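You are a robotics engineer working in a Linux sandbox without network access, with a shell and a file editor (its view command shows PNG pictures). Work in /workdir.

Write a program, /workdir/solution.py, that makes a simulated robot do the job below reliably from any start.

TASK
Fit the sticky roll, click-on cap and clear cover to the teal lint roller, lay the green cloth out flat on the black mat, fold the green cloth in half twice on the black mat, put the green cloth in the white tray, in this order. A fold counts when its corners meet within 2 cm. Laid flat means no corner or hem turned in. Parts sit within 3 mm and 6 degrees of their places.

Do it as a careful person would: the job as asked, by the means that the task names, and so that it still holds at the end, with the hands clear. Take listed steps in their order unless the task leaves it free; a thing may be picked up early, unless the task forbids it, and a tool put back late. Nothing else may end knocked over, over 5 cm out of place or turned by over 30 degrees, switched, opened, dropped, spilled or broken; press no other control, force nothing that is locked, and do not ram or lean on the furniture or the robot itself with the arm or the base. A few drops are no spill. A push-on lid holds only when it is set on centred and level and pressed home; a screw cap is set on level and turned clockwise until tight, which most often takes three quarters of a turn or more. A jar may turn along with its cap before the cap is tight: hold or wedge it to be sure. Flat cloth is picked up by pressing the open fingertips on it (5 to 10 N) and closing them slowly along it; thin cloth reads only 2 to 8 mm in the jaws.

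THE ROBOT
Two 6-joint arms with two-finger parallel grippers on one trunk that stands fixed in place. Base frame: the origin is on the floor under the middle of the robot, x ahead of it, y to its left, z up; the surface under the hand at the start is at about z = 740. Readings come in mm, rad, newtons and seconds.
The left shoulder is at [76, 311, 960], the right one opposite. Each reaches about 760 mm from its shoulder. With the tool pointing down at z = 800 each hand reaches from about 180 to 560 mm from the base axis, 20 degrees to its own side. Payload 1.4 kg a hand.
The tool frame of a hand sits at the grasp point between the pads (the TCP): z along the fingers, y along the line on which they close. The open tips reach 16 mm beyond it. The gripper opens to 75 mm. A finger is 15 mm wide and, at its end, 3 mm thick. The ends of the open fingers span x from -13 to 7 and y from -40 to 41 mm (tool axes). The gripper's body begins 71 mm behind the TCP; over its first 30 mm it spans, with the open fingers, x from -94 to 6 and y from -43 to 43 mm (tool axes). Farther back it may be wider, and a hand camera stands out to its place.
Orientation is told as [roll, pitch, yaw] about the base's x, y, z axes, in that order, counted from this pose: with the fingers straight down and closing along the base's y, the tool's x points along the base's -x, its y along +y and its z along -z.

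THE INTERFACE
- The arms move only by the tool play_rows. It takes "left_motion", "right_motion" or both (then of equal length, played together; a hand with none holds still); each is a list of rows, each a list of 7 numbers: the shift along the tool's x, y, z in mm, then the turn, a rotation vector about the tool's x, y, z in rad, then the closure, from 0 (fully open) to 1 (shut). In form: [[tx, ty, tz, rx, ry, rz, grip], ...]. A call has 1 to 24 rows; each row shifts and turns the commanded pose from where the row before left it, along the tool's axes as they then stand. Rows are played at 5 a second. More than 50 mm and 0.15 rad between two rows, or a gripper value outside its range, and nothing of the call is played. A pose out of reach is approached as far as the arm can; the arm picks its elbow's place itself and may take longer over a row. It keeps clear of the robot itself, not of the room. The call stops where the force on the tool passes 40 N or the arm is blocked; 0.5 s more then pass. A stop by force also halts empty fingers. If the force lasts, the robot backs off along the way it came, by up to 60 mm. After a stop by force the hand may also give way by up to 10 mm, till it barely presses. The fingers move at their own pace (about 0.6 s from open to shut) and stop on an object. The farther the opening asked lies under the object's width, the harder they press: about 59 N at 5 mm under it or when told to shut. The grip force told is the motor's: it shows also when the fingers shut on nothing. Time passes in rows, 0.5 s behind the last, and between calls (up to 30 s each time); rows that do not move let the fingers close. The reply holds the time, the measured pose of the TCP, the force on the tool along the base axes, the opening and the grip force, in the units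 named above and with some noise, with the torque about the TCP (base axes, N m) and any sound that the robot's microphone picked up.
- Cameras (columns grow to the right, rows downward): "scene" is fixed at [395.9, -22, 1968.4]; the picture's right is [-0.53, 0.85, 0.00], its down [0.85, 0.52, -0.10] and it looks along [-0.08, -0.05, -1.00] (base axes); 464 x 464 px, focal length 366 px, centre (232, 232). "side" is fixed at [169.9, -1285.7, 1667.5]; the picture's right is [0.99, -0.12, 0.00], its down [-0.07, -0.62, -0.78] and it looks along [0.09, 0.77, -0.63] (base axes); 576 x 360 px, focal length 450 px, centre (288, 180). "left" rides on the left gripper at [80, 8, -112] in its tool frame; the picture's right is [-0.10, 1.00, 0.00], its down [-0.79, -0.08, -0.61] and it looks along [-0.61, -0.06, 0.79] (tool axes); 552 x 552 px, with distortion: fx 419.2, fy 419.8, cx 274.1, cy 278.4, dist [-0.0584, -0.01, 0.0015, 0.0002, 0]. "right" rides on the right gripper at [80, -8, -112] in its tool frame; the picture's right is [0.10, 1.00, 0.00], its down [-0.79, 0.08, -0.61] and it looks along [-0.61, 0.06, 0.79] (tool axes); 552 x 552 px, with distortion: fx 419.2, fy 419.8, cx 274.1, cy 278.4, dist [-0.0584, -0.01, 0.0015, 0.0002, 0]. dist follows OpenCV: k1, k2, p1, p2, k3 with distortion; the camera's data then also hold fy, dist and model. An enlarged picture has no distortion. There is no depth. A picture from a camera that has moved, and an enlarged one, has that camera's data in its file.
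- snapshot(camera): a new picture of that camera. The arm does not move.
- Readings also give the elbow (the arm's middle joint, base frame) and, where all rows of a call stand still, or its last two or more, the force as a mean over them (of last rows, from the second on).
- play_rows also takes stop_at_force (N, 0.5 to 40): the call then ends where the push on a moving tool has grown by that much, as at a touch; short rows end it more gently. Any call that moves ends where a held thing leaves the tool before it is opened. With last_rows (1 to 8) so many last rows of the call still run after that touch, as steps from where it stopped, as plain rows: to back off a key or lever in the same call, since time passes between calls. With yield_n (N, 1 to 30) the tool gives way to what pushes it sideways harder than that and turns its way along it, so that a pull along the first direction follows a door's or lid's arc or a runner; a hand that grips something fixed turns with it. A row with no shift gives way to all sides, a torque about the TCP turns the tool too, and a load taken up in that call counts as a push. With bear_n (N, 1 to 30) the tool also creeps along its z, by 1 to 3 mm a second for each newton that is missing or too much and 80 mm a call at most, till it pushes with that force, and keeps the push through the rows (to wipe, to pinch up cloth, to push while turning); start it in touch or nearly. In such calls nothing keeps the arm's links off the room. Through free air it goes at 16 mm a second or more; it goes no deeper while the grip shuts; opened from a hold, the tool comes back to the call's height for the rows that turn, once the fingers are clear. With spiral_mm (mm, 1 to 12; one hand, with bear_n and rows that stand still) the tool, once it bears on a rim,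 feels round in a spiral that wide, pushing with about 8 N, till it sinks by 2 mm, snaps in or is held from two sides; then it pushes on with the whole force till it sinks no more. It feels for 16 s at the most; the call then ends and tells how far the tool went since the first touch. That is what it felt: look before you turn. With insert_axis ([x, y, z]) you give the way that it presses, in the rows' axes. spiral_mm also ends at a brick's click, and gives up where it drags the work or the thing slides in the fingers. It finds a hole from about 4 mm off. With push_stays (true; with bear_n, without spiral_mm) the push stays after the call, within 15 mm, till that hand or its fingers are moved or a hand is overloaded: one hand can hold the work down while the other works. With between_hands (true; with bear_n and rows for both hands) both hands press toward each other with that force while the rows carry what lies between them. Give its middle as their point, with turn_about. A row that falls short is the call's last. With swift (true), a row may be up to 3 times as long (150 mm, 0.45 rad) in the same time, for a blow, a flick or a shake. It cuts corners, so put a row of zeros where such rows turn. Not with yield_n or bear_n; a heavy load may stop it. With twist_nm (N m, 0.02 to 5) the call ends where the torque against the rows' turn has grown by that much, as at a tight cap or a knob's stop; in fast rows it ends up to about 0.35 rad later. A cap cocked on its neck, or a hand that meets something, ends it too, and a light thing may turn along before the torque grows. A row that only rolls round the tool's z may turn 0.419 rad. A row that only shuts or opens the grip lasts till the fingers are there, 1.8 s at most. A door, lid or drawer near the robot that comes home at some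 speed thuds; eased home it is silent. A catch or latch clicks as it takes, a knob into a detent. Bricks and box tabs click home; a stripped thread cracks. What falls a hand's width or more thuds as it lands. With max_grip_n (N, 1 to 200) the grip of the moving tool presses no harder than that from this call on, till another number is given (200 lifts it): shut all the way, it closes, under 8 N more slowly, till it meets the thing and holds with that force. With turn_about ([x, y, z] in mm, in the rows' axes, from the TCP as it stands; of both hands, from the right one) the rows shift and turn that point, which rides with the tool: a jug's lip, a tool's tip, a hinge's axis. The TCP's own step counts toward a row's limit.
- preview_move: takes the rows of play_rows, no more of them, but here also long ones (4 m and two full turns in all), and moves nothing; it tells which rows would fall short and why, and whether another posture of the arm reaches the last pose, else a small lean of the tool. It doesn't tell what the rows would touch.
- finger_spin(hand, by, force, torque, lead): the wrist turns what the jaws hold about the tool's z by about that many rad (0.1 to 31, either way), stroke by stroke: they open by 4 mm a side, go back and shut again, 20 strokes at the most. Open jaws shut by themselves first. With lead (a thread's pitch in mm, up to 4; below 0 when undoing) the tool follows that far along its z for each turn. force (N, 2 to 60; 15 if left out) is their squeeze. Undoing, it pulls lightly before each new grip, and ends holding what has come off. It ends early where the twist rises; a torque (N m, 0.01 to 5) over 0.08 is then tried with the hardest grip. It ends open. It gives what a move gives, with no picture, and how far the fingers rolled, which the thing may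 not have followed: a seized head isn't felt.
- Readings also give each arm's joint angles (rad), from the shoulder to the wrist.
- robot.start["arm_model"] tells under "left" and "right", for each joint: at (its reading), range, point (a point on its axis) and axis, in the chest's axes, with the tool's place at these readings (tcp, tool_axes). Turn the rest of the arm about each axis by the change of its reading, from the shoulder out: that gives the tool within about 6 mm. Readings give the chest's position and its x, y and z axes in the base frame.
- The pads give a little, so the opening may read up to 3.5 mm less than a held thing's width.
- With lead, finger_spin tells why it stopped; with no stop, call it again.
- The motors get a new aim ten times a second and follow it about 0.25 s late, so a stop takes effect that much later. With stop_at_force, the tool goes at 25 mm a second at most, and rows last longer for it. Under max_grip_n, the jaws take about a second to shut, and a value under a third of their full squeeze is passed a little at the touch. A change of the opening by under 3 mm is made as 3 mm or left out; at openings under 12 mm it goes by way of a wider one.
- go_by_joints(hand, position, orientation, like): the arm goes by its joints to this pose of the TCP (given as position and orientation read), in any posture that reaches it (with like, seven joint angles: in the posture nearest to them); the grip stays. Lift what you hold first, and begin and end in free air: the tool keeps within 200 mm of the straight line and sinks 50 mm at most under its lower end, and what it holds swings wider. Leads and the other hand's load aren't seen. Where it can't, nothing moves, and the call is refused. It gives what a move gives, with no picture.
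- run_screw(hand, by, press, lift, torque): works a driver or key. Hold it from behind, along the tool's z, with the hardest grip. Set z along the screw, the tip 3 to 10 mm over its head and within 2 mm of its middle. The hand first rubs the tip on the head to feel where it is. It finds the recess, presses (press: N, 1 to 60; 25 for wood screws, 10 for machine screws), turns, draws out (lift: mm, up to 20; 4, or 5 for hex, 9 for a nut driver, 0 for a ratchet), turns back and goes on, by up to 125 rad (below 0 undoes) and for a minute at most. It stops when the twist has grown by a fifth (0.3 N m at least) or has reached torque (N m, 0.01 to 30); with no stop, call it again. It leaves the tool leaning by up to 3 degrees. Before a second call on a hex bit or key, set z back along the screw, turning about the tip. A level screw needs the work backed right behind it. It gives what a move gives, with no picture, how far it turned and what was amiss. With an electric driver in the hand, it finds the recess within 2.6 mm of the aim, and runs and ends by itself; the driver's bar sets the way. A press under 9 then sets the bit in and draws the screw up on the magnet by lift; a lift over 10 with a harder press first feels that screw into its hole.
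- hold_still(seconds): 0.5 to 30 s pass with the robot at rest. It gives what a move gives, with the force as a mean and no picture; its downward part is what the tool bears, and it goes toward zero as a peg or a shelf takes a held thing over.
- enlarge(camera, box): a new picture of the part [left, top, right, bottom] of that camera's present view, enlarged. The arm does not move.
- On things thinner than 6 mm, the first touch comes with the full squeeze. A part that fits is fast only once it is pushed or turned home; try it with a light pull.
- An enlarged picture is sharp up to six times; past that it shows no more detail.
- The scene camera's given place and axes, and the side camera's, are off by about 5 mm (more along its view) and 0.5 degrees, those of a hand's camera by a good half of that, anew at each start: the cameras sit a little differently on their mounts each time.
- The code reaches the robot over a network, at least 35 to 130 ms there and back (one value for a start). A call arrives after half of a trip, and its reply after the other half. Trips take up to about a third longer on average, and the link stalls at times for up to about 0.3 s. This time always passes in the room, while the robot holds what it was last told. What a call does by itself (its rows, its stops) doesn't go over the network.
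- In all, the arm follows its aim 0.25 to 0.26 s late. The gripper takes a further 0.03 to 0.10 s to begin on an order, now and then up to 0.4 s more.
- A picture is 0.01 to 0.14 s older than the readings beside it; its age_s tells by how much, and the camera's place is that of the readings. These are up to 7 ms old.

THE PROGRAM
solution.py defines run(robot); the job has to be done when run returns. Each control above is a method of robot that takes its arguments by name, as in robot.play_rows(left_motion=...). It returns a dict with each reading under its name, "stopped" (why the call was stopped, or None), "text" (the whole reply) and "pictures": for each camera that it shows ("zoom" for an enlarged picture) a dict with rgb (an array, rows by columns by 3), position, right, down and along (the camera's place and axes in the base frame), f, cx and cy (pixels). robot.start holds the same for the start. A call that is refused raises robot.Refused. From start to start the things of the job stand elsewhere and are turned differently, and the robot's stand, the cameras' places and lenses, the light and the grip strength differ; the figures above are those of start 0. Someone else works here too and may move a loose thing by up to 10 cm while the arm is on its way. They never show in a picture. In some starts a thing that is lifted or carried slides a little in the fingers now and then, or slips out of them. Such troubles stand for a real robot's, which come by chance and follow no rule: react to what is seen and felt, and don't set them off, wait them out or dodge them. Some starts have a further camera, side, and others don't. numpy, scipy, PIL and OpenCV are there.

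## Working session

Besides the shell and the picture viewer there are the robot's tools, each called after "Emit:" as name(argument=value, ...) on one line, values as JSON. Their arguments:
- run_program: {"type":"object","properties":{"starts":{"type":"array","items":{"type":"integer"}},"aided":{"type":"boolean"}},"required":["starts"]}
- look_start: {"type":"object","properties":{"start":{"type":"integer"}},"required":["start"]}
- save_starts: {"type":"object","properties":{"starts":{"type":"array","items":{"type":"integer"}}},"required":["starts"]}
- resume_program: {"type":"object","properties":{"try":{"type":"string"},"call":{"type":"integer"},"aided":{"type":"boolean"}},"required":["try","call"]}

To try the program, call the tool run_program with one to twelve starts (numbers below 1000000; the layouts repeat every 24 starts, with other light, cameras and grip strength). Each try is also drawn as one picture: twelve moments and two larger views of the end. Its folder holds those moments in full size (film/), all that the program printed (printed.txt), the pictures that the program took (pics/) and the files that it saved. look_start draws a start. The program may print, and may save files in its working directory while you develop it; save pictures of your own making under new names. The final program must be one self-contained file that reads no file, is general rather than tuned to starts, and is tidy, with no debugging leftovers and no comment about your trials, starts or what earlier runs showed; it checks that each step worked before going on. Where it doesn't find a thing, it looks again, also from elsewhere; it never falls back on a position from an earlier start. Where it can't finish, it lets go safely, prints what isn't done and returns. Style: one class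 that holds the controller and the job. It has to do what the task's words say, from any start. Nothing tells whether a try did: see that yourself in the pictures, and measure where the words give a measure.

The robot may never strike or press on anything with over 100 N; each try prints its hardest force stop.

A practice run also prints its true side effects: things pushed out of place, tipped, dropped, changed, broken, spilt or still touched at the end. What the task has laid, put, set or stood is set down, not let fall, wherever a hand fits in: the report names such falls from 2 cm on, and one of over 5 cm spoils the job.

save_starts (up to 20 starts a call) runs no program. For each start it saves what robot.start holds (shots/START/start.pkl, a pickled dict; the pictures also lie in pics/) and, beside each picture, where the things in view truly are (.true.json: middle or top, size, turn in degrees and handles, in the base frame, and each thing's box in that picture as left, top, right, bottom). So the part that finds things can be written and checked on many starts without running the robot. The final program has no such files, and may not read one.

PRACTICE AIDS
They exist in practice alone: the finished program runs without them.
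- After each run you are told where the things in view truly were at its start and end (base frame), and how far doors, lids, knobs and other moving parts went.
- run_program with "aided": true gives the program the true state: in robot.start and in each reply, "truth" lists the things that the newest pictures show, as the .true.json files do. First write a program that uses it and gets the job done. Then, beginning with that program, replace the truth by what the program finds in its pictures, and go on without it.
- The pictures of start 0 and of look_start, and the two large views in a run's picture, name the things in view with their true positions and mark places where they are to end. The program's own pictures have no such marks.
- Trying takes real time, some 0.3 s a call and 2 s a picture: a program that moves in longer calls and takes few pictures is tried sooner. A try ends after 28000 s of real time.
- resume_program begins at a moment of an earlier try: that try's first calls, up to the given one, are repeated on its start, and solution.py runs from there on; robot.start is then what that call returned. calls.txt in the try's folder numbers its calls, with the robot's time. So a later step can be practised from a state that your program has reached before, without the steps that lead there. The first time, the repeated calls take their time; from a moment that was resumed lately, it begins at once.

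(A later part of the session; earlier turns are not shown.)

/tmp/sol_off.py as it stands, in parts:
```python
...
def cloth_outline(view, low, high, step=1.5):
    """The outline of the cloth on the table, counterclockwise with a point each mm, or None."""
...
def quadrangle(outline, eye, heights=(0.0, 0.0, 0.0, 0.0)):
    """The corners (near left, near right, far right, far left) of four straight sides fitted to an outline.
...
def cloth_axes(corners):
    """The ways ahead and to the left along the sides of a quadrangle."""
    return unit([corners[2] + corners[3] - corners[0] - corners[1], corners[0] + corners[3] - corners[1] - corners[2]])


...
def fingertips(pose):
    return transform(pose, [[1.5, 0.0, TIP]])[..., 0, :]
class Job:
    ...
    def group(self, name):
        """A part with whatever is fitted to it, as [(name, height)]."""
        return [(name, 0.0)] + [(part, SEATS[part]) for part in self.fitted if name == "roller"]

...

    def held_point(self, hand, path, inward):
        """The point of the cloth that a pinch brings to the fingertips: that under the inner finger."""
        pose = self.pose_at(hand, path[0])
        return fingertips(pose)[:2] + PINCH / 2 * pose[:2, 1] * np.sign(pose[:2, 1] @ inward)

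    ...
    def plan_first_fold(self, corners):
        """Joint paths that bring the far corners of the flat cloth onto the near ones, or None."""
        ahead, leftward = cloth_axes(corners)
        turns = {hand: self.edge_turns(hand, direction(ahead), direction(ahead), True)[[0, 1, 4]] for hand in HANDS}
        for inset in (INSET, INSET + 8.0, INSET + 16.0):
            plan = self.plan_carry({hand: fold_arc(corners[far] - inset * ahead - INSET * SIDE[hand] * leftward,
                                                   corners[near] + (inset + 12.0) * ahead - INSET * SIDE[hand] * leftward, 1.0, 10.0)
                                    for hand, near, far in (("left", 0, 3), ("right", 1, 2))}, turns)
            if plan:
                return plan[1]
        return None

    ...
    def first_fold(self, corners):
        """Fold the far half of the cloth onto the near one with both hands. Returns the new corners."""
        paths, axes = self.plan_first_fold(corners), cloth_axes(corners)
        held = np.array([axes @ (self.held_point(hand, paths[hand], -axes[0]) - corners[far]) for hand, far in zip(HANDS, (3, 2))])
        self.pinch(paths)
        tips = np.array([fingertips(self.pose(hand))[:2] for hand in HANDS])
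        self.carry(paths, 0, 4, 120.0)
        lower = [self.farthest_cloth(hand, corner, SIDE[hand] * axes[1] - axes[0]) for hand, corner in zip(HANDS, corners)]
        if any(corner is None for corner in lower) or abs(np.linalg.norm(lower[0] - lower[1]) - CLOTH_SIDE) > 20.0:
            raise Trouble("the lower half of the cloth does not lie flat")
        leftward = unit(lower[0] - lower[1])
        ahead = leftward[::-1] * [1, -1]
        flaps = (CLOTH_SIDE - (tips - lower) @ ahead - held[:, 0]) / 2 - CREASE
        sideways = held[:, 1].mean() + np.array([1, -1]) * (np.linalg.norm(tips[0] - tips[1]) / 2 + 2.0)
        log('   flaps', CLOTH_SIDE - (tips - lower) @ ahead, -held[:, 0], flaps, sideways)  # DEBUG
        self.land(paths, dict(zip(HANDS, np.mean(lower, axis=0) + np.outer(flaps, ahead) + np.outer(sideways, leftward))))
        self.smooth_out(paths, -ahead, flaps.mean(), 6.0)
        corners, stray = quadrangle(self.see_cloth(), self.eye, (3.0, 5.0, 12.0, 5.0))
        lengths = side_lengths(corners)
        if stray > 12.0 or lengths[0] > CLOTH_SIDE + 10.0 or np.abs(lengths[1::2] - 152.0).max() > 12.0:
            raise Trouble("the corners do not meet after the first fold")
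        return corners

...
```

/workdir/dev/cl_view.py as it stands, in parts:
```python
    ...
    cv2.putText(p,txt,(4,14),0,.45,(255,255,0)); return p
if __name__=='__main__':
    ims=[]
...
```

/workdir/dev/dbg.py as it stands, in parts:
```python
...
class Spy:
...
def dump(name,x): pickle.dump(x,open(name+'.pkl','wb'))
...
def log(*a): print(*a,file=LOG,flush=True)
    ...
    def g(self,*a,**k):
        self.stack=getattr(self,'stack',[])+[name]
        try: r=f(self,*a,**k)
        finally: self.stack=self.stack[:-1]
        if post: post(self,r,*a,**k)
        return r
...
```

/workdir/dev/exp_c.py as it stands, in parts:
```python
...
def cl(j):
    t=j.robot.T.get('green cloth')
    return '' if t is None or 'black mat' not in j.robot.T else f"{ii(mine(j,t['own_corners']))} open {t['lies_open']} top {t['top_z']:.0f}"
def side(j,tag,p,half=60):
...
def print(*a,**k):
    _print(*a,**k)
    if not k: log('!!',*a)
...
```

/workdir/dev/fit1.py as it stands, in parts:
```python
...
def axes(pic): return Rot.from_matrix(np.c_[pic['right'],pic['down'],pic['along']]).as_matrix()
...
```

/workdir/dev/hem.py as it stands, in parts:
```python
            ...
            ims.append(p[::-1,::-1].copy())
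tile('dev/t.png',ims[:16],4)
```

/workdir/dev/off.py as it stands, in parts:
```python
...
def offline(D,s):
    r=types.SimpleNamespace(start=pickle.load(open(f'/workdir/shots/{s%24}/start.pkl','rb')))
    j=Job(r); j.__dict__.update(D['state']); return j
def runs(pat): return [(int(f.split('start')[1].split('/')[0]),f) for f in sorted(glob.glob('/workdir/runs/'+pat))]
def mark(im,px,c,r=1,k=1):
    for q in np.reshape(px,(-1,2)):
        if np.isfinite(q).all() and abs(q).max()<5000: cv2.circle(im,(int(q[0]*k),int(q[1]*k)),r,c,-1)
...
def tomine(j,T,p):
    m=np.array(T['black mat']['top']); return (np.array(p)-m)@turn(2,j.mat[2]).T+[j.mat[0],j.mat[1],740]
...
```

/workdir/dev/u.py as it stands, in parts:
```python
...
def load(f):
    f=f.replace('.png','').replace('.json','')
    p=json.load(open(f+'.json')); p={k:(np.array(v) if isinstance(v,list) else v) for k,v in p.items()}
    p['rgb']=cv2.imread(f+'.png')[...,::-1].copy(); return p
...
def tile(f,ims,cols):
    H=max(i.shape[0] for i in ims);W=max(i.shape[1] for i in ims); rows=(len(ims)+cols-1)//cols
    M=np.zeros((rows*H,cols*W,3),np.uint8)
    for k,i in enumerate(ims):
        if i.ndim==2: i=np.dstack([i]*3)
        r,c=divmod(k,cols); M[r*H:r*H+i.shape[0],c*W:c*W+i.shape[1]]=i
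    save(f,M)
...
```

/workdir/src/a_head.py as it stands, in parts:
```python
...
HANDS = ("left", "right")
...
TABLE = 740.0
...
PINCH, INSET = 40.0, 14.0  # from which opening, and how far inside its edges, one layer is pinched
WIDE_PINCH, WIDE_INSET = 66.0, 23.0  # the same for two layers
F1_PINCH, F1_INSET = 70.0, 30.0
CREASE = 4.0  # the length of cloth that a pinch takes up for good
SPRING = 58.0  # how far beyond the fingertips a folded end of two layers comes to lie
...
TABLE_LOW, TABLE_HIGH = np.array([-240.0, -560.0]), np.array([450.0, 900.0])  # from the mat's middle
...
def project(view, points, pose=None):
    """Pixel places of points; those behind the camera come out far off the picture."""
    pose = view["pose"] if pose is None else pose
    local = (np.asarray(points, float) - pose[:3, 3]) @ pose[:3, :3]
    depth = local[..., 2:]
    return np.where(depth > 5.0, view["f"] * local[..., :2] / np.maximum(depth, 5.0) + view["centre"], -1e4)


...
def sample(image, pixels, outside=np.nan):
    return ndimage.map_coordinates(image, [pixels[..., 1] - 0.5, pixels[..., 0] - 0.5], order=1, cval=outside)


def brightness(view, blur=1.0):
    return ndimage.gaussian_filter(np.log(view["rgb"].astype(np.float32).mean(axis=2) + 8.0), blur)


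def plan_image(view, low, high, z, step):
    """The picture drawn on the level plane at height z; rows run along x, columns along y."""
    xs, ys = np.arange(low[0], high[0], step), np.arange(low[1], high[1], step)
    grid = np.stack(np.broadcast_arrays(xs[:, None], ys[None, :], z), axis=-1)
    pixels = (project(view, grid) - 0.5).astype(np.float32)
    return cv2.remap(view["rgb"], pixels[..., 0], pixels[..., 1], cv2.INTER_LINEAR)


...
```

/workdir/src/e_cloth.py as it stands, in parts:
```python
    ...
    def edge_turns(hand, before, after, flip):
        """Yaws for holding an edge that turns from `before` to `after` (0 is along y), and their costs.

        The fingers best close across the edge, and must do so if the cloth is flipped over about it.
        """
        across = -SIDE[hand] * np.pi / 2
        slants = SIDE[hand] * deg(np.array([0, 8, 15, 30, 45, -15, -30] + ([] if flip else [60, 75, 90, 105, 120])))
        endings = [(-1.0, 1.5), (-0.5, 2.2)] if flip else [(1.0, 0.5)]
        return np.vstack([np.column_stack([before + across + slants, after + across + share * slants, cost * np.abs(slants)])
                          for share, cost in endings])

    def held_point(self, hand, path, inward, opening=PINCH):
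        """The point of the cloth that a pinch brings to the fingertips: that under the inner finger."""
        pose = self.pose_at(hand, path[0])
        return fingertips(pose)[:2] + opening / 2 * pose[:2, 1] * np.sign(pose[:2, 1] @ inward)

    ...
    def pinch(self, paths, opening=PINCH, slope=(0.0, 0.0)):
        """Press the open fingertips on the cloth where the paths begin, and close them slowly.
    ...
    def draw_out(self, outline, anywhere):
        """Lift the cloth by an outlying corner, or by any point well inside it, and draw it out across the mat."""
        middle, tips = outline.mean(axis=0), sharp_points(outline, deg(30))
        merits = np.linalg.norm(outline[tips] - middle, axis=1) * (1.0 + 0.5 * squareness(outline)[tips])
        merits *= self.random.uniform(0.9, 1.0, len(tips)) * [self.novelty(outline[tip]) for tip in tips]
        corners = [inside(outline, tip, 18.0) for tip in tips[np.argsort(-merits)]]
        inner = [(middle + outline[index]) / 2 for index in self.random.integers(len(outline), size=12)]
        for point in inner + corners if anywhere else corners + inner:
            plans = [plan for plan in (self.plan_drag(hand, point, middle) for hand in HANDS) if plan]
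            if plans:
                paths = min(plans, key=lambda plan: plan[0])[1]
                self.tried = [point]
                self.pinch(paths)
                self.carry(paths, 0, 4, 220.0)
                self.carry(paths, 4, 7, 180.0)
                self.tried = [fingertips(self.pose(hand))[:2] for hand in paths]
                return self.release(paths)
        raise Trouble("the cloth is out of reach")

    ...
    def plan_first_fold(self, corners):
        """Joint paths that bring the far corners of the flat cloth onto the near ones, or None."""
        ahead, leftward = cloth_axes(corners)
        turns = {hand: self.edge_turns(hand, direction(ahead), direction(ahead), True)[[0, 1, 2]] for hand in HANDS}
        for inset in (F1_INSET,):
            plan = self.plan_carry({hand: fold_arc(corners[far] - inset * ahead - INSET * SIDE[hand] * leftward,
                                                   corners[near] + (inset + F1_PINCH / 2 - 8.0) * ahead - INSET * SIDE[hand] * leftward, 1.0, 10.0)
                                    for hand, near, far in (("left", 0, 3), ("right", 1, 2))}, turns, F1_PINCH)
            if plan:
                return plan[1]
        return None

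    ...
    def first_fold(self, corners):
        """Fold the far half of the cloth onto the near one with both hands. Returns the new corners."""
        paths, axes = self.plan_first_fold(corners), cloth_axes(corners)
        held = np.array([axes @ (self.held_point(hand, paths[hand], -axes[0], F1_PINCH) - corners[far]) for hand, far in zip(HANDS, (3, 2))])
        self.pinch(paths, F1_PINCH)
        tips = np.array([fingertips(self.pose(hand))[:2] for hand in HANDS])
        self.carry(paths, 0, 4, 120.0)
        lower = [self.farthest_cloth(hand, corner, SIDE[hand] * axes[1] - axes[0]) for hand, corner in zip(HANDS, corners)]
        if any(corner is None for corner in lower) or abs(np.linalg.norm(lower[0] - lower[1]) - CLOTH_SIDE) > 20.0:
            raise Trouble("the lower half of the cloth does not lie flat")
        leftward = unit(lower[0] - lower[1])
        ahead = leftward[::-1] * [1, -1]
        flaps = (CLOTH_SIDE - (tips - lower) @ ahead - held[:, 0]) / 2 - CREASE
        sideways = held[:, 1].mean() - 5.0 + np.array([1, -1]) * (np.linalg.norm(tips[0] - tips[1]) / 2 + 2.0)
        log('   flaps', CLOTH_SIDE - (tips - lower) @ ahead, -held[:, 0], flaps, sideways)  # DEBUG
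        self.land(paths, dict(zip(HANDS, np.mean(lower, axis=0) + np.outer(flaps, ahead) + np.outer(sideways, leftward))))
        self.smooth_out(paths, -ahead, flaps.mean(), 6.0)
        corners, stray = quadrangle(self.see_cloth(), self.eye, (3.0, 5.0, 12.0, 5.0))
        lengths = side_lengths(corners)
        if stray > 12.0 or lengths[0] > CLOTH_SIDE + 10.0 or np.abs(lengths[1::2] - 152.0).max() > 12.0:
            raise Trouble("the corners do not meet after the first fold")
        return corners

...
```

```bash
cd /workdir; python3 dev/folds.py '03[89]*'; grep -hv tray runs/03[89]*/log.txt | cut -c1-200
```

```text
038_start23 #252 F1 up-low [[67, -20, 2], [63, -5, 22]] w [(3.5, [-76, 34]), (4.3, [72, 25])] drag [[40, 15], [12, 9]] A=43.6 sides [317, 146, 322, 129] stray 6.8 ok
038_start23 #279 F2 2D 96 3D 97 [[24, -16, 9], [-42, 3, 10], [54, -5, 16], [-35, 19, 13]] w 9.4 A=22.8 sides [163, 140, 159, 144] stray 7.2 ok
039_start1 #275 F1 up-low [[-7, -5, 8], [-9, 0, 13]] w [(3.9, [-90, 6]), (3.4, [90, 5])] drag [[8, 2], [14, -5]] A=49.1 sides [317, 154, 321, 154] stray 4.6 ok
039_start1 #300 F2 2D 16 3D 18 [[2, 1, 2], [-10, 0, 7], [0, -5, 11], [6, 3, 14]] w 5.6 A=25.3 sides [165, 155, 159, 158] stray 6.4 ok
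#234 t=406 r=16  pinch ['first_fold'] [('l', 3.5, [599, 59, 739], [-76, 34]), ('r', 4.3, [580, -218, 741], [72, 25])] [[329, -224, 756], [584, -210, 762], [596, 64, 741], [353, 91, 750]] open 0.91 top
#235 t=410 r=25   carry 4 [(3.5, [403, 56, 787]), (4.3, [404, -216, 787])] [[332, -228, 756], [402, -202, 802], [406, 61, 787], [352, 87, 749]] open 0.45 top 810
#236 t=410 r=26   farthest left [349.1  84. ]
#237 t=410 r=28   farthest right [ 325.  -221.5]
   flaps [64.2 61.2] [63.6 64. ] [59.9 58.6] [ 136.7 -145. ]
#238 t=412 r=33   carry 5 [(3.5, [412, 58, 753]), (4.3, [390, -214, 753])] [[331, -227, 756], [386, -199, 766], [415, 63, 754], [350, 84, 750]] open 0.45 top 776
#244 t=417 r=45  targets {'left': [408, 63], 'right': [384, -218]}
#245 t=423 r=57    opened [[328, -225, 756], [396, -211, 773], [415, 66, 749], [352, 85, 751]] open 0.45 top 776
#248 t=428 r=65  smoothed [[324, -225, 751], [387, -230, 773], [416, 67, 749], [349, 87, 747]] open 0.45 top 776
the corners do not meet after the first fold
#262 t=454 r=95  pinch ['second_fold'] [('r', 9.4, [398, 47, 744], [-1, 6])] [[324, -221, 752], [390, -226, 770], [425, 43, 779], [368, 87, 744]] open 0.43 top 781
#263 t=458 r=105   carry 4 [(7.0, [392, -142, 794])] [[322, -212, 751], [387, -216, 771], [416, -146, 827], [359, -102, 794]] open 0.25 top 828
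#264 t=458 r=106   farthest right [ 387.1 -229. ]
#265 t=460 r=111   carry 5 [(7.0, [390, -167, 759])] [[322, -212, 752], [381, -215, 777], [413, -172, 793], [352, -130, 762]] open 0.24 top 793
#266 t=461 r=114  targets {'right': [391, -171]}
#267 t=471 r=136    opened [[321, -202, 752], [386, -217, 763], [417, -193, 776], [332, -176, 775]] open 0.24 top 790
#270 t=476 r=147  smoothed [[320, -202, 752], [385, -221, 749], [415, -210, 756], [326, -185, 758]] open 0.24 top 786
#276 t=490 r=171  patted [[319, -202, 750], [385, -221, 749], [415, -210, 756], [326, -186, 753]] open 0.24 top 785
the corners do not meet after the second fold
#257 t=458 r=20  pinch ['first_fold'] [('l', 3.9, [524, 145, 738], [-90, 6]), ('r', 3.4, [530, -147, 739], [90, 5])] [[273, -162, 753], [531, -159, 741], [523, 154, 743], [267, 155, 745]] open 0.88 to
#258 t=462 r=30   carry 4 [(3.4, [351, 139, 786]), (3.1, [346, -144, 786])] [[282, -165, 753], [346, -157, 786], [351, 149, 789], [278, 152, 745]] open 0.48 top 814
#259 t=462 r=31   farthest left [277.1 151.3]
#260 t=462 r=32   farthest right [ 278.2 -157.9]
   flaps [68.2 62.7] [65. 65.] [62.6 59.8] [ 142.4 -152.8]
#261 t=464 r=37   carry 5 [(3.4, [340, 134, 750]), (3.1, [340, -152, 750])] [[282, -163, 753], [340, -165, 749], [341, 145, 754], [280, 152, 745]] open 0.47 top 779
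#267 t=469 r=49  targets {'left': [340, 139], 'right': [338, -156]}
#268 t=475 r=60    opened [[280, -162, 754], [349, -163, 776], [353, 144, 757], [280, 152, 745]] open 0.47 top 784
#271 t=480 r=69  smoothed [[275, -162, 747], [266, -162, 760], [271, 148, 751], [278, 153, 743]] open 0.5 top 761
#275 t=486 r=75 FOLD1 [315, 156, 320, 155]
checkpoint f1 at call 275
#283 t=501 r=91  pinch ['second_fold'] [('r', 5.6, [336, 116, 740], [-1, 10])] [[273, -150, 747], [264, -149, 760], [287, 152, 748], [311, 149, 752]] open 0.47 top 770
#284 t=505 r=102   carry 4 [(5.6, [336, -75, 793])] [[273, -150, 747], [264, -149, 760], [281, -44, 806], [312, -43, 806]] open 0.27 top 822
#285 t=505 r=103   farthest right [ 329.2 -154.9]
#286 t=507 r=108   carry 5 [(5.6, [336, -95, 758])] [[273, -150, 747], [263, -150, 758], [278, -69, 773], [310, -64, 774]] open 0.26 top 800
#287 t=508 r=111  targets {'right': [335, -97]}
#288 t=509 r=115    opened [[272, -150, 745], [261, -150, 753], [264, -118, 780], [282, -97, 786]] open 0.27 top 799
#291 t=514 r=124  smoothed [[271, -150, 742], [259, -150, 747], [269, -156, 751], [276, -148, 753]] open 0.27 top 780
#297 t=528 r=142  patted [[271, -150, 742], [259, -151, 747], [269, -156, 751], [275, -148, 754]] open 0.27 top 780
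#300 t=532 r=146 FOLD2 [165, 157, 159, 160]
checkpoint f2 at call 300
```

```bash
cd /workdir; python3 - <<'E'
p='/workdir/src/e_cloth.py'; s=open(p).read()
s=s.replace("True)[[0, 1, 2]] for hand in HANDS}","True)[:4] for hand in HANDS}")
s=s.replace("[0, 8, 15, 30, 45, -15, -30] +","[0, 8, 15, 25, 45, -15, -30] +")
s=s.replace("for inset in (F1_INSET,):","for inset in (INSET, INSET + 6.0):")
s=s.replace("(inset + F1_PINCH / 2 - 8.0) * ahead","(inset + 12.0) * ahead")
s=s.replace("}, turns, F1_PINCH)","}, turns)")
s=s.replace("def held_point(self, hand, path, inward, opening=PINCH):","def held_point(self, hand, path, inward):").replace("return fingertips(pose)[:2] + opening / 2 *","return fingertips(pose)[:2] + PINCH / 2 *")
s=s.replace("-axes[0], F1_PINCH)","-axes[0])").replace("self.pinch(paths, F1_PINCH)","self.pinch(paths)")
open(p,'w').write(s)
p='/workdir/src/a_head.py'; s=open(p).read()
s=s.replace("F1_PINCH, F1_INSET = 70.0, 30.0\n","")
open(p,'w').write(s)
E
cat > dev/fdata.py <<'E'
"""collects the scene views taken after folds, with truth"""
from off import *
import os,re
def fold_views():
    out=[]
    for s,f in runs('0[2-9]*/data.pkl')+runs('[1-9]*/data.pkl'):
        run=f.split('/')[-2]; c='/workdir/dev/cache/'+run+'.pkl'
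        if int(run[:3])<28: continue
        if not os.path.exists(c):
            os.makedirs('/workdir/dev/cache',exist_ok=True); D=pickle.load(open(f,'rb')); j=offline(D,s); L=[]
            for v in D['v']:
                m=re.match(r'(\d+) (first_fold|second_fold|stow)/see_cloth',v['tag'])
                if m and v['camera']=='scene' and 'green cloth' in v['truth']:
                    v=dict(v); v['true']=tomine(j,v['truth'],v['truth']['green cloth']['own_corners']); v['mat']=j.mat; v['kind']=m.group(2); v['name']=run.replace('start','')+'#'+m.group(1); v.pop('truth'); L.append(v)
            pickle.dump(L,open(c,'wb'))
        out+=pickle.load(open(c,'rb'))
    return out
HEIGHTS=dict(first_fold=(3,5,12,5),second_fold=(4,5,16,16),stow=(10,10,18,18))
def outline_of(v): return cloth_outline(v,v['mat'][:2]+TABLE_LOW,v['mat'][:2]+TABLE_HIGH)
def stretched(v,low,size,z=748,step=.6):
    p=plan_image(v,low,low+size,z,step); g=p[...,1].astype(float); m=np.median(g[(p[...,1]>1.25*p[...,2])]); return np.dstack([np.clip((g/m-.6)*450,0,255)]*3).astype(np.uint8),(lambda q:((np.asarray(q)[...,:2]-low)/step)[...,::-1])
if __name__=='__main__':
    ims=[]
    for v in fold_views():
        if v['kind'] not in sys.argv[1].split(','): continue
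        if len(sys.argv)>3 and not re.match(sys.argv[3],v['name']): continue
        o=outline_of(v)
        if np.ptp(o,axis=0).max()>(345 if v['kind']=='first_fold' else 200): continue
        size=np.array([190,350 if v['kind']=='first_fold' else 190]); p,px=stretched(v,(o.min(0)+o.max(0))/2-size/2,size,step=.9 if v['kind']=='first_fold' else .7)
        for c in v['true']: mark(p,px(c),(255,0,0),2)
        p=p[::-1,::-1].copy(); cv2.putText(p,v['name'],(4,12),0,.4,(255,255,0)); ims.append(p)
    tile('dev/t.png',ims,int(sys.argv[2]))
E
python3 dev/fdata.py first_fold 4
```

```text
(no output)
```

View /workdir/dev/t.png

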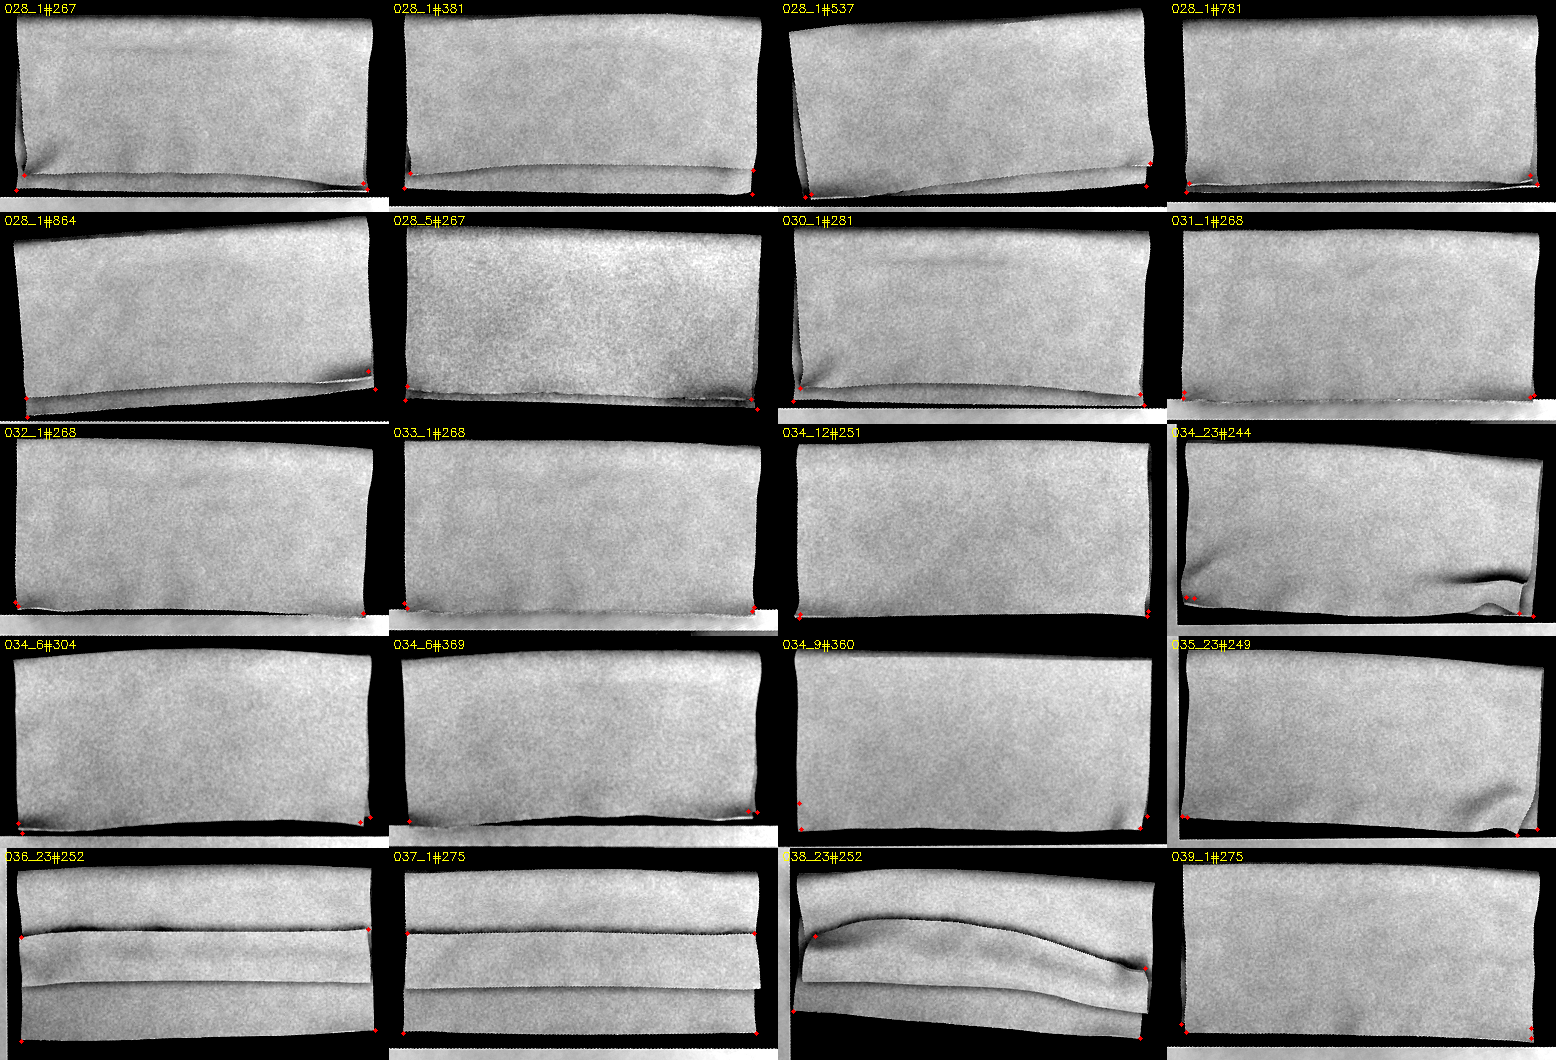

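```bash
cd /workdir; python3 dev/fdata.py second_fold,stow 6
```

```text
(no output)
```

View /workdir/dev/t.png

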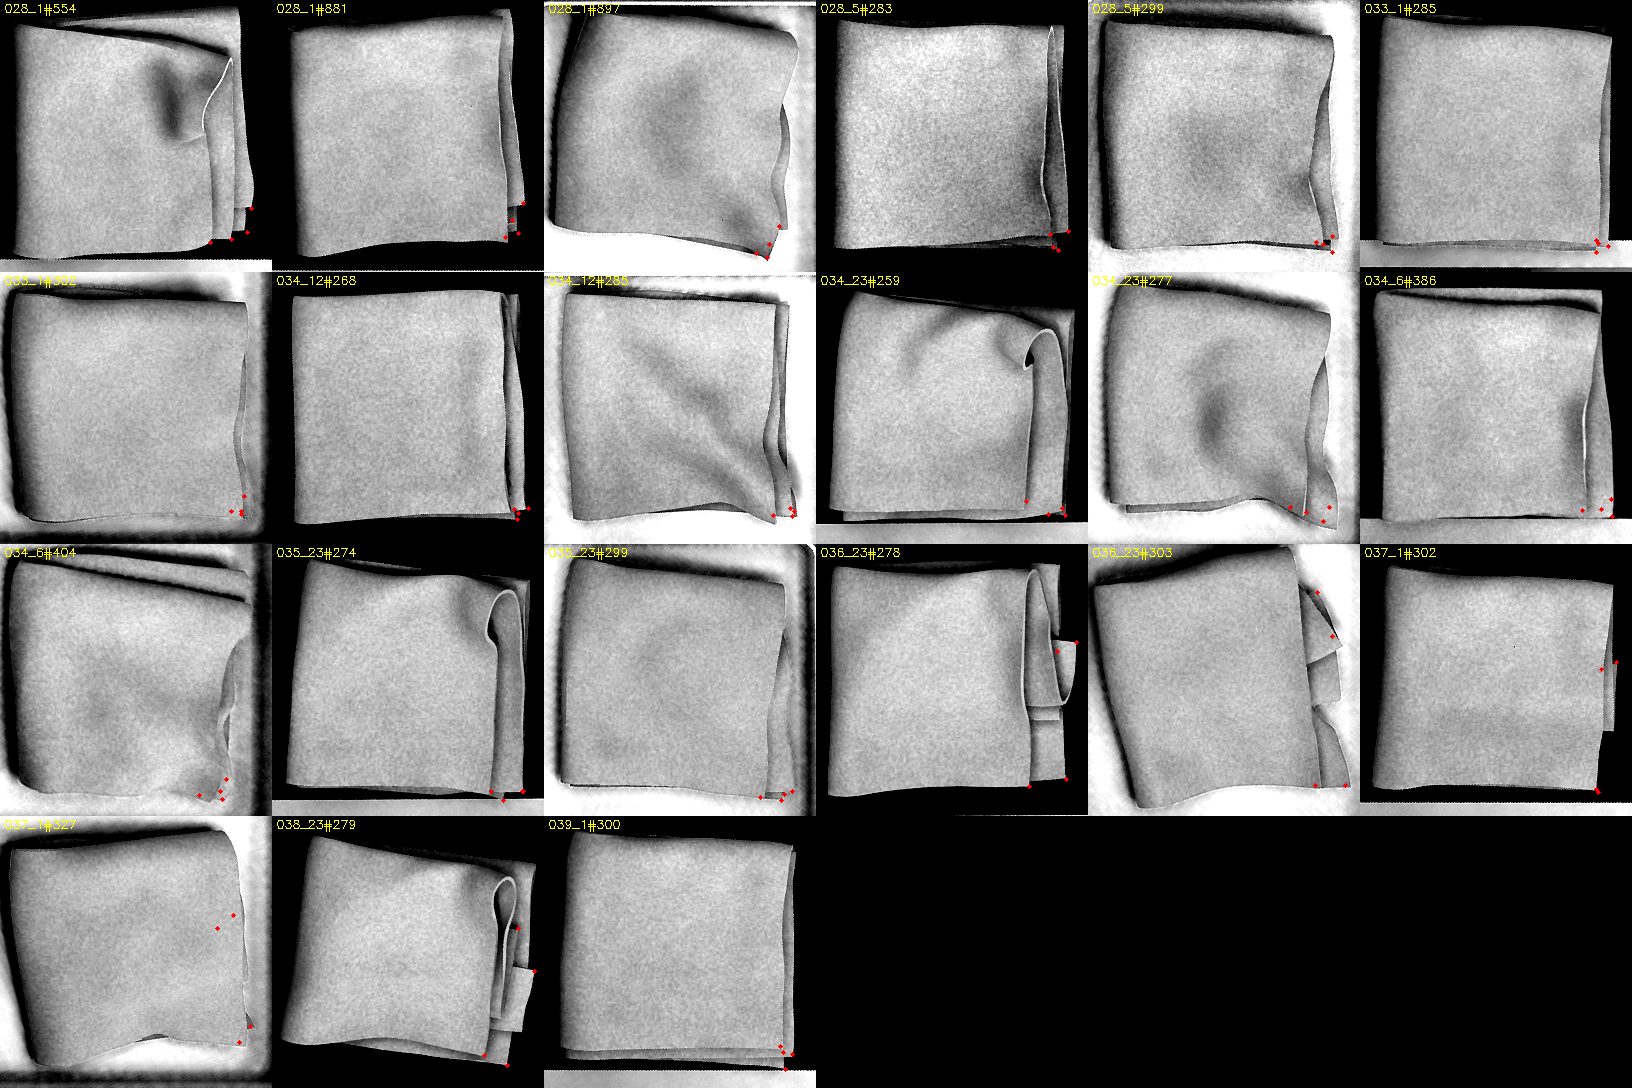

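```bash
cd /workdir; sed -n '/^def sample/,/^def [a-z_]*(/p;/^def plan_image/,/^$/p;/^def project/,/^$/p;/^def brightness/,/^$/p' src/a_head.py; cat > dev/hem2.py <<'E'
from fdata import *
def hem_shortfall(view, corner, along, inward, height, dbg=None):
    """How far inside the outline the hem of the top layer runs near a corner: the innermost sharp line."""
    lengths, depths, slopes = np.arange(14.0, 44.0), np.arange(-14.0, 100.0, 0.5), np.linspace(-0.4, 0.4, 17)
    across = depths[:, None] + slopes[:, None, None] * (lengths - lengths[0])
    points = corner + lengths[:, None] * along + across[..., None] * inward
    grey = np.log(sample(view["rgb"][..., 1].astype(np.float32), project(view, np.insert(points, 2, TABLE + height, axis=-1)).reshape(-1, len(lengths), 2), 0.0) + 12.0)
    profiles = grey.reshape(across.shape).mean(axis=2)
    fine, broad = (ndimage.gaussian_filter1d(profiles, width, order=1) for width in (1.3, 5.0))
    lines = np.abs(fine - broad).max(axis=0)
    if dbg is not None: dbg.append((depths,lines))
    return depths,lines
rows=[]
for v in fold_views():
    o=outline_of(v); k=v['kind']
    if np.ptp(o,axis=0).max()>(345 if k=='first_fold' else 200): continue
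    c,_=quadrangle(o,v['pose'][:3,3],HEIGHTS[k]); ah,le=cloth_axes(c); T=v['true']
    for i,sg in ((0,-1),(1,1)) if k=='first_fold' else ((1,1),):
        near=T[np.argsort(T[:,1]*sg)[:2]] if k=='first_fold' else T; top=near[near[:,2].argmax()]
        for al,inw in ((sg*le,ah),(ah,sg*le)):
            d,l=hem_shortfall(v,c[i],al,inw,top[2]-740 if 0 else 6.)
            true=(top[:2]-c[i])@inw; med=np.median(l[d>20])
            im=np.zeros((60,456+200,3),np.uint8); pts=np.c_[200+(d+14)*4,58-np.clip(l/med*4,0,56)].astype(np.int32)
            cv2.line(im,(int(200+(true+14)*4),0),(int(200+(true+14)*4),60),(255,0,0)); cv2.line(im,(200,58-16),(656,58-16),(0,90,0)); cv2.line(im,(256,0),(256,60),(90,90,90)); cv2.polylines(im,[pts],False,(255,255,255))
            cv2.putText(im,f"{v['name']} {k[:3]} {i} {'ah' if inw is ah else 'le'}",(2,20),0,.4,(255,255,0)); cv2.putText(im,f"med {med*1000:.1f} true {true:.0f}",(2,40),0,.4,(255,255,0)); rows.append(im[:,:400])
print(len(rows)); tile('dev/t.png',rows,5)
E
python3 dev/hem2.py
```

```text
def project(view, points, pose=None):
    """Pixel places of points; those behind the camera come out far off the picture."""
    pose = view["pose"] if pose is None else pose
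    local = (np.asarray(points, float) - pose[:3, 3]) @ pose[:3, :3]
    depth = local[..., 2:]
    return np.where(depth > 5.0, view["f"] * local[..., :2] / np.maximum(depth, 5.0) + view["centre"], -1e4)

def sample(image, pixels, outside=np.nan):
    return ndimage.map_coordinates(image, [pixels[..., 1] - 0.5, pixels[..., 0] - 0.5], order=1, cval=outside)


def brightness(view, blur=1.0):
def brightness(view, blur=1.0):
    return ndimage.gaussian_filter(np.log(view["rgb"].astype(np.float32).mean(axis=2) + 8.0), blur)

def plan_image(view, low, high, z, step):
    """The picture drawn on the level plane at height z; rows run along x, columns along y."""
    xs, ys = np.arange(low[0], high[0], step), np.arange(low[1], high[1], step)
    grid = np.stack(np.broadcast_arrays(xs[:, None], ys[None, :], z), axis=-1)
    pixels = (project(view, grid) - 0.5).astype(np.float32)
    return cv2.remap(view["rgb"], pixels[..., 0], pixels[..., 1], cv2.INTER_LINEAR)

122
```

View /workdir/dev/t.png

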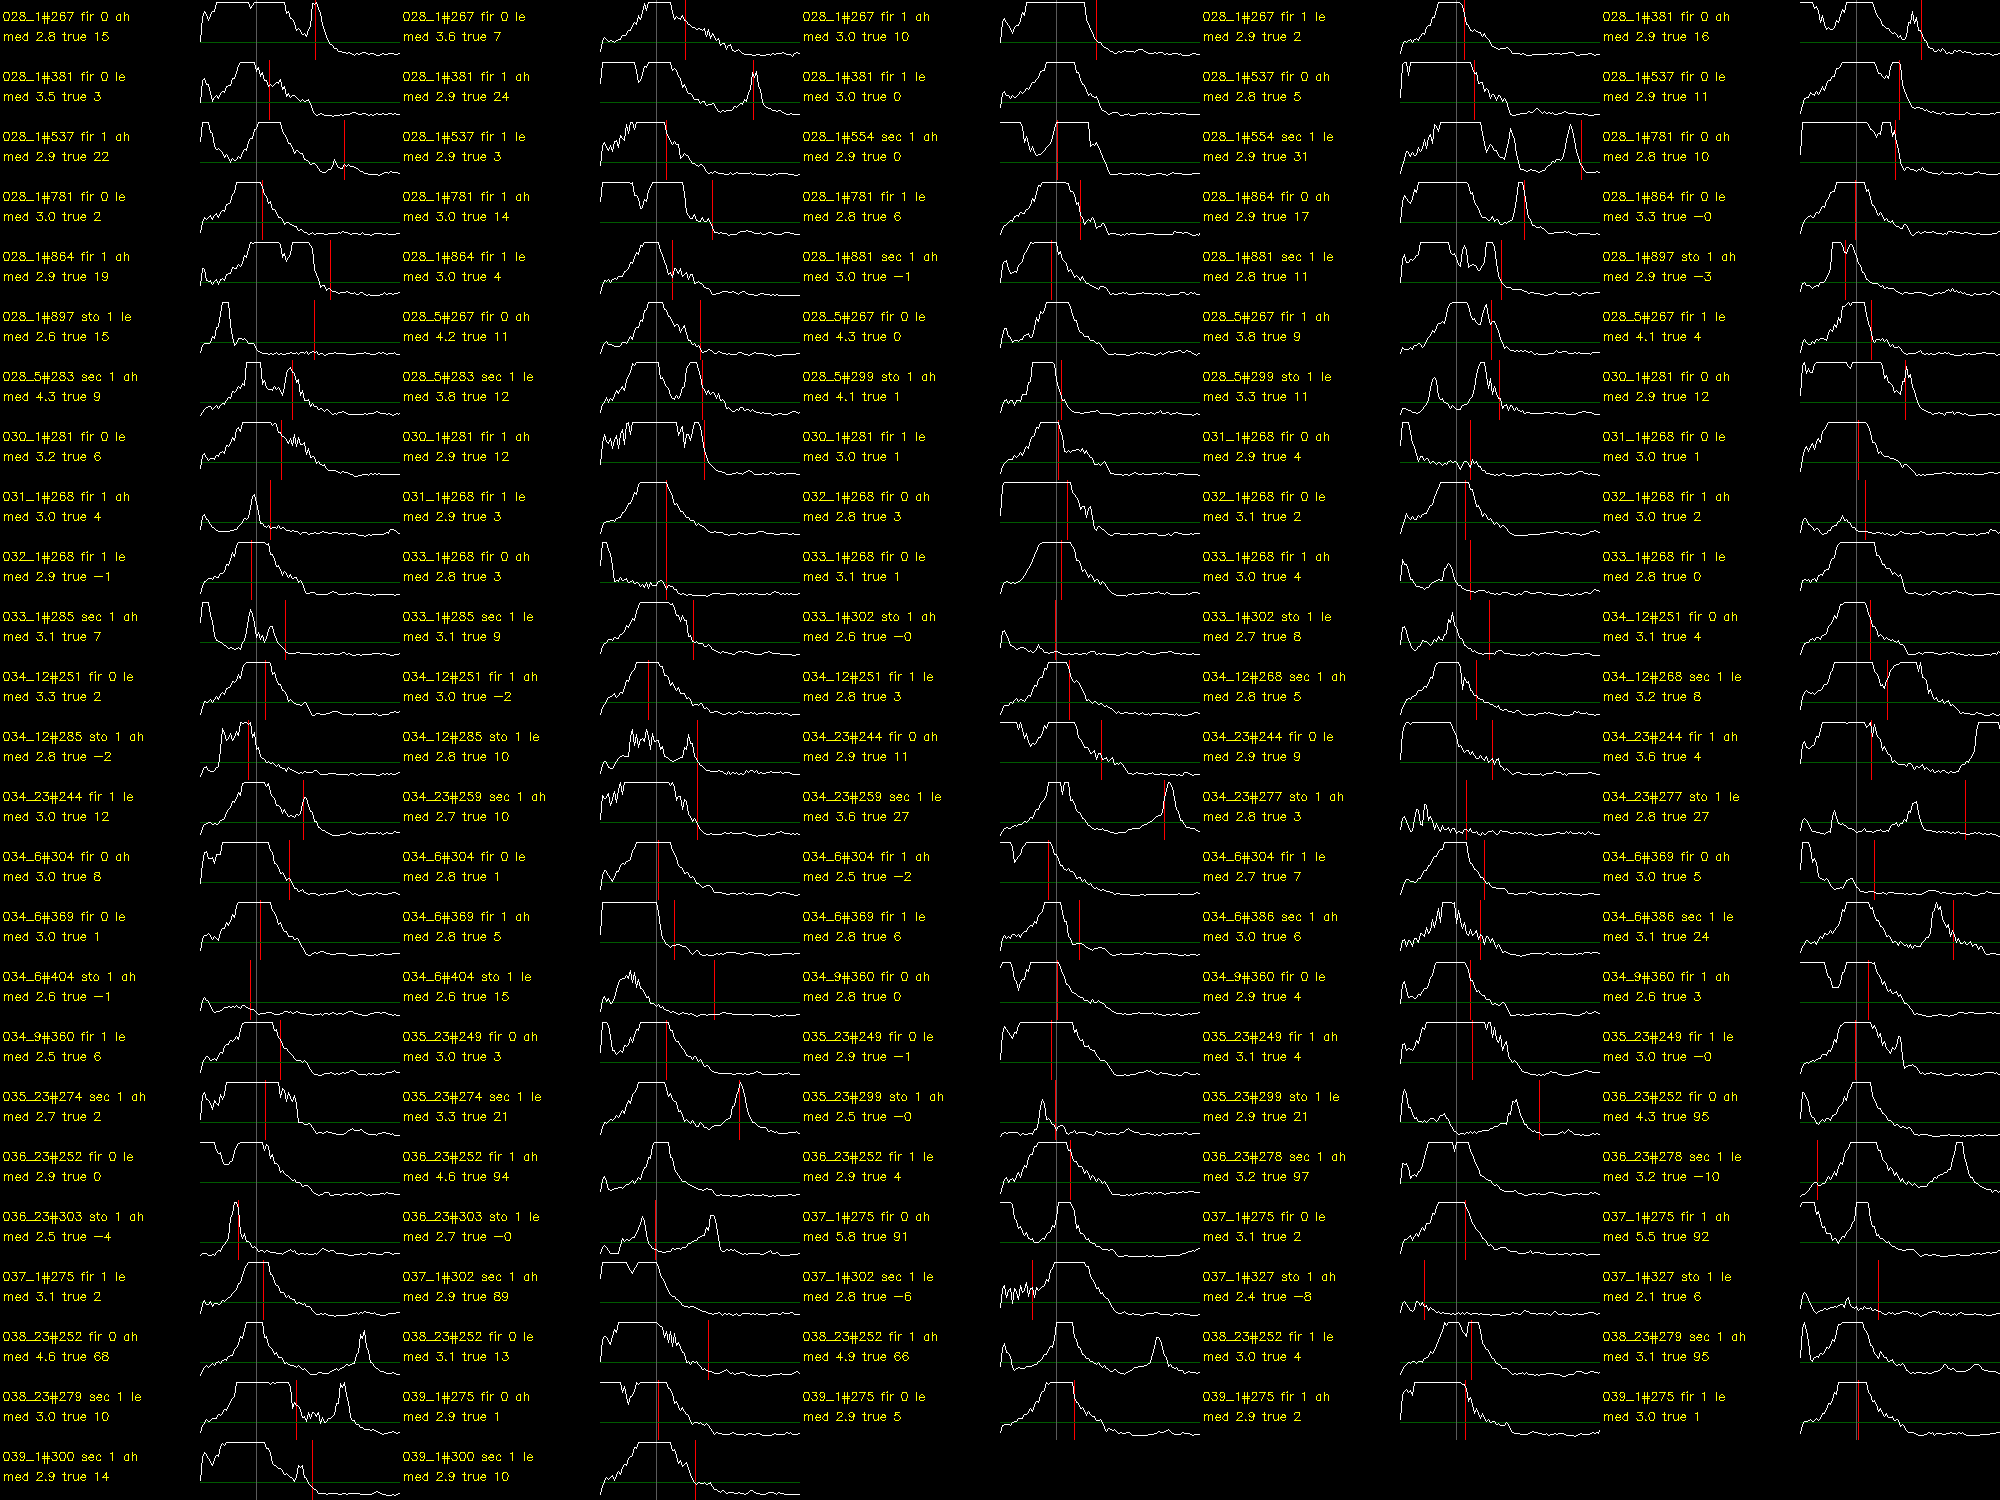

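```bash
cd /workdir; cat >> src/b_shape.py <<'E'


def hem_gap(view, outline, corner, along, inward):
    """How far inside the outline the top layer ends beside a corner: its hem is the innermost sharp line."""
    lengths, depths, slopes = np.arange(12.0, 42.0), np.arange(-14.0, 110.0, 0.5), np.linspace(-0.45, 0.45, 19)
    local = (outline - corner) @ np.array([along, inward]).T
    border = np.array([local[np.abs(local[:, 0] - length) < 1.0, 1].min(initial=40.0) for length in lengths])
    across = np.maximum(depths[:, None] + slopes[:, None, None] * (lengths - lengths[0]), border + 3.5)
    points = corner + lengths[:, None] * along + across[..., None] * inward
    profiles = sample(brightness(view, 0.0), project(view, np.insert(points, 2, TABLE + 2.0, axis=-1)), 0.0).mean(axis=2)
    fine, broad = (ndimage.gaussian_filter1d(profiles, width, order=1) for width in (1.3, 5.0))
    lines = np.abs(fine - broad).max(axis=0)
    peaks = (lines == ndimage.maximum_filter1d(lines, 13)) & (lines > 3.0 * np.median(lines[depths > 20.0]))
    if not peaks.any():
        return 0.0
    eye = view["pose"][:3, 3]
    return max(0.0, depths[peaks][-1] - border[:8].min() + 8.0 * (eye[:2] - corner) @ inward / (eye[2] - TABLE))
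E
cat > dev/hem2.py <<'E'
from fdata import *
for v in fold_views():
    if len(sys.argv)>1 and not re.match(sys.argv[1],v['name']): continue
    o=outline_of(v); k=v['kind']
    if np.ptp(o,axis=0).max()>(345 if k=='first_fold' else 200): continue
    c,stray=quadrangle(o,v['pose'][:3,3],HEIGHTS[k]); ah,le=cloth_axes(c); T=v['true']; line=f"{v['name']:11} {k[:3]} stray {stray:4.1f}"
    for i,sg in ((0,-1),(1,1)) if k=='first_fold' else ((1,1),):
        near=T[np.argsort(T[:,1]*sg)[:2]] if k=='first_fold' else T; top=near[near[:,2].argmax()]
        g=[hem_gap(v,o,c[i],al,inw) for al,inw in ((sg*le,ah),(ah,sg*le))]; t=[((top-near)[:,:2]@inw).max() for inw in (ah,sg*le)]
        d=near[:,None]-near
        line+=f" | est {g[0]:3.0f} {g[1]:3.0f} true {t[0]:3.0f} {t[1]:3.0f}  => {np.hypot(*g):3.0f} 2D {np.linalg.norm(d[...,:2],axis=2).max():3.0f} 3D {np.linalg.norm(d,axis=2).max():3.0f}"
    print(line)
E
python3 dev/hem2.py
```

```text
028_1#267   fir stray  3.4 | est  16  11 true  14   7  =>  19 2D  16 3D  16 | est   9   0 true   6   4  =>   9 2D   7 3D   8
028_1#381   fir stray  6.1 | est  16   6 true  14   5  =>  17 2D  15 3D  16 | est  27   0 true  22   0  =>  27 2D  22 3D  22
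028_1#537   fir stray  9.0 | est   0   9 true   2   5  =>   9 2D   5 3D   9 | est  19   0 true  20   0  =>  19 2D  20 3D  24
028_1#554   sec stray 11.4 | est  81  27 true   0  31  =>  85 2D  38 3D  38
028_1#781   fir stray  3.1 | est  10   0 true   8   2  =>  10 2D   8 3D  11 | est   5   9 true   8   7  =>  10 2D  11 3D  11
028_1#864   fir stray  3.8 | est  19   0 true  17   0  =>  19 2D  17 3D  17 | est  11   0 true  16   5  =>  11 2D  17 3D  26
028_1#881   sec stray  6.9 | est   0  13 true   0  15  =>  13 2D  27 3D  28
028_1#897   sto stray  8.7 | est   0   5 true   2  13  =>   5 2D  25 3D  26
028_5#267   fir stray  3.6 | est   8   0 true  12   2  =>   8 2D  12 3D  17 | est   8   0 true   9   5  =>   8 2D  10 3D  17
028_5#283   sec stray  7.3 | est  11  10 true  11  13  =>  15 2D  16 3D  20
028_5#299   sto stray  6.4 | est   0  13 true   7  11  =>  13 2D  13 3D  20
030_1#281   fir stray  3.6 | est  14   9 true  12   7  =>  17 2D  14 3D  14 | est  12   0 true  10   3  =>  12 2D  10 3D  11
031_1#268   fir stray  4.8 | est   0   0 true   0   0  =>   0 2D   5 3D  15 | est   0   0 true   0   4  =>   0 2D   4 3D  14
032_1#268   fir stray  4.9 | est   0   0 true   0   3  =>   0 2D   4 3D  14 | est   0   0 true   0   0  =>   0 2D   0 3D   8
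033_1#268   fir stray  5.2 | est   0   0 true   0   2  =>   0 2D   5 3D  15 | est   0   0 true   0   2  =>   0 2D   4 3D  12
033_1#285   sec stray  5.7 | est   7   8 true   8   8  =>  11 2D   9 3D  11
033_1#302   sto stray  9.5 | est   0   9 true   2   9  =>   9 2D  14 3D  16
034_12#251  fir stray  4.8 | est   0   0 true   4   1  =>   0 2D   4 3D  15 | est   0   0 true   0   1  =>   0 2D   4 3D  13
034_12#268  sec stray  5.1 | est   0  10 true   7  10  =>  10 2D  11 3D  15
034_12#285  sto stray  7.3 | est   0  11 true   1  15  =>  11 2D  15 3D  34
034_23#244  fir stray  5.2 | est   0   0 true   0   7  =>   0 2D   7 3D  27 | est  33  12 true   2  12  =>  35 2D  12 3D  13
034_23#259  sec stray  7.6 | est 111  28 true   8  27  => 115 2D  29 3D  40
034_23#277  sto stray 10.8 | est   0  21 true  10  27  =>  21 2D  27 3D  37
034_6#304   fir stray  6.7 | est   0   0 true   9   0  =>   0 2D   9 3D  17 | est   0   0 true   0   9  =>   0 2D  10 3D  14
034_6#369   fir stray  6.4 | est   0   0 true   0   0  =>   0 2D   0 3D  16 | est   0   7 true   1   8  =>   7 2D   8 3D  16
034_6#386   sec stray  5.5 | est   0  22 true   5  21  =>  22 2D  22 3D  25
034_6#404   sto stray 11.5 | est   0   0 true   3  18  =>   0 2D  22 3D  26
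034_9#360   fir stray  6.1 | est   0   0 true   0   3  =>   0 2D  23 3D  27 | est   0   0 true   0   6  =>   0 2D  13 3D  16
035_23#249  fir stray  6.0 | est   0   0 true   1   0  =>   0 2D   4 3D  11 | est   0  11 true   6   0  =>  11 2D  19 3D  19
035_23#274  sec stray  5.7 | est 104  21 true   5  23  => 106 2D  23 3D  25
035_23#299  sto stray  6.4 | est   0  19 true   2  22  =>  19 2D  23 3D  24
036_23#252  fir stray  5.5 | est  98   0 true  93   2  =>  98 2D  93 3D  93 | est  93   0 true  91   5  =>  93 2D  91 3D  91
036_23#278  sec stray  7.4 | est  54  24 true 101   0  =>  59 2D 107 3D 107
036_23#303  sto stray 13.9 | est   0  19 true   0   7  =>  19 2D 136 3D 137
037_1#275   fir stray  5.2 | est  91   0 true  90   4  =>  91 2D  90 3D  91 | est  93   0 true  90   2  =>  93 2D  90 3D  90
037_1#302   sec stray  6.6 | est   0   0 true  92   0  =>   0 2D  92 3D  92
037_1#327   sto stray  7.8 | est   0   0 true   0   9  =>   0 2D  89 3D  89
038_23#252  fir stray  7.5 | est  70   7 true  68  16  =>  70 2D  70 3D  70 | est  74   0 true  63   0  =>  74 2D  63 3D  67
038_23#279  sec stray  7.2 | est 101  16 true  96  15  => 102 2D  96 3D  97
039_1#275   fir stray  5.0 | est   0   3 true   0   5  =>   3 2D   9 3D  12 | est   0   0 true   0   0  =>   0 2D   9 3D  16
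039_1#300   sec stray  7.9 | est  15   9 true  16   8  =>  17 2D  16 3D  18
```

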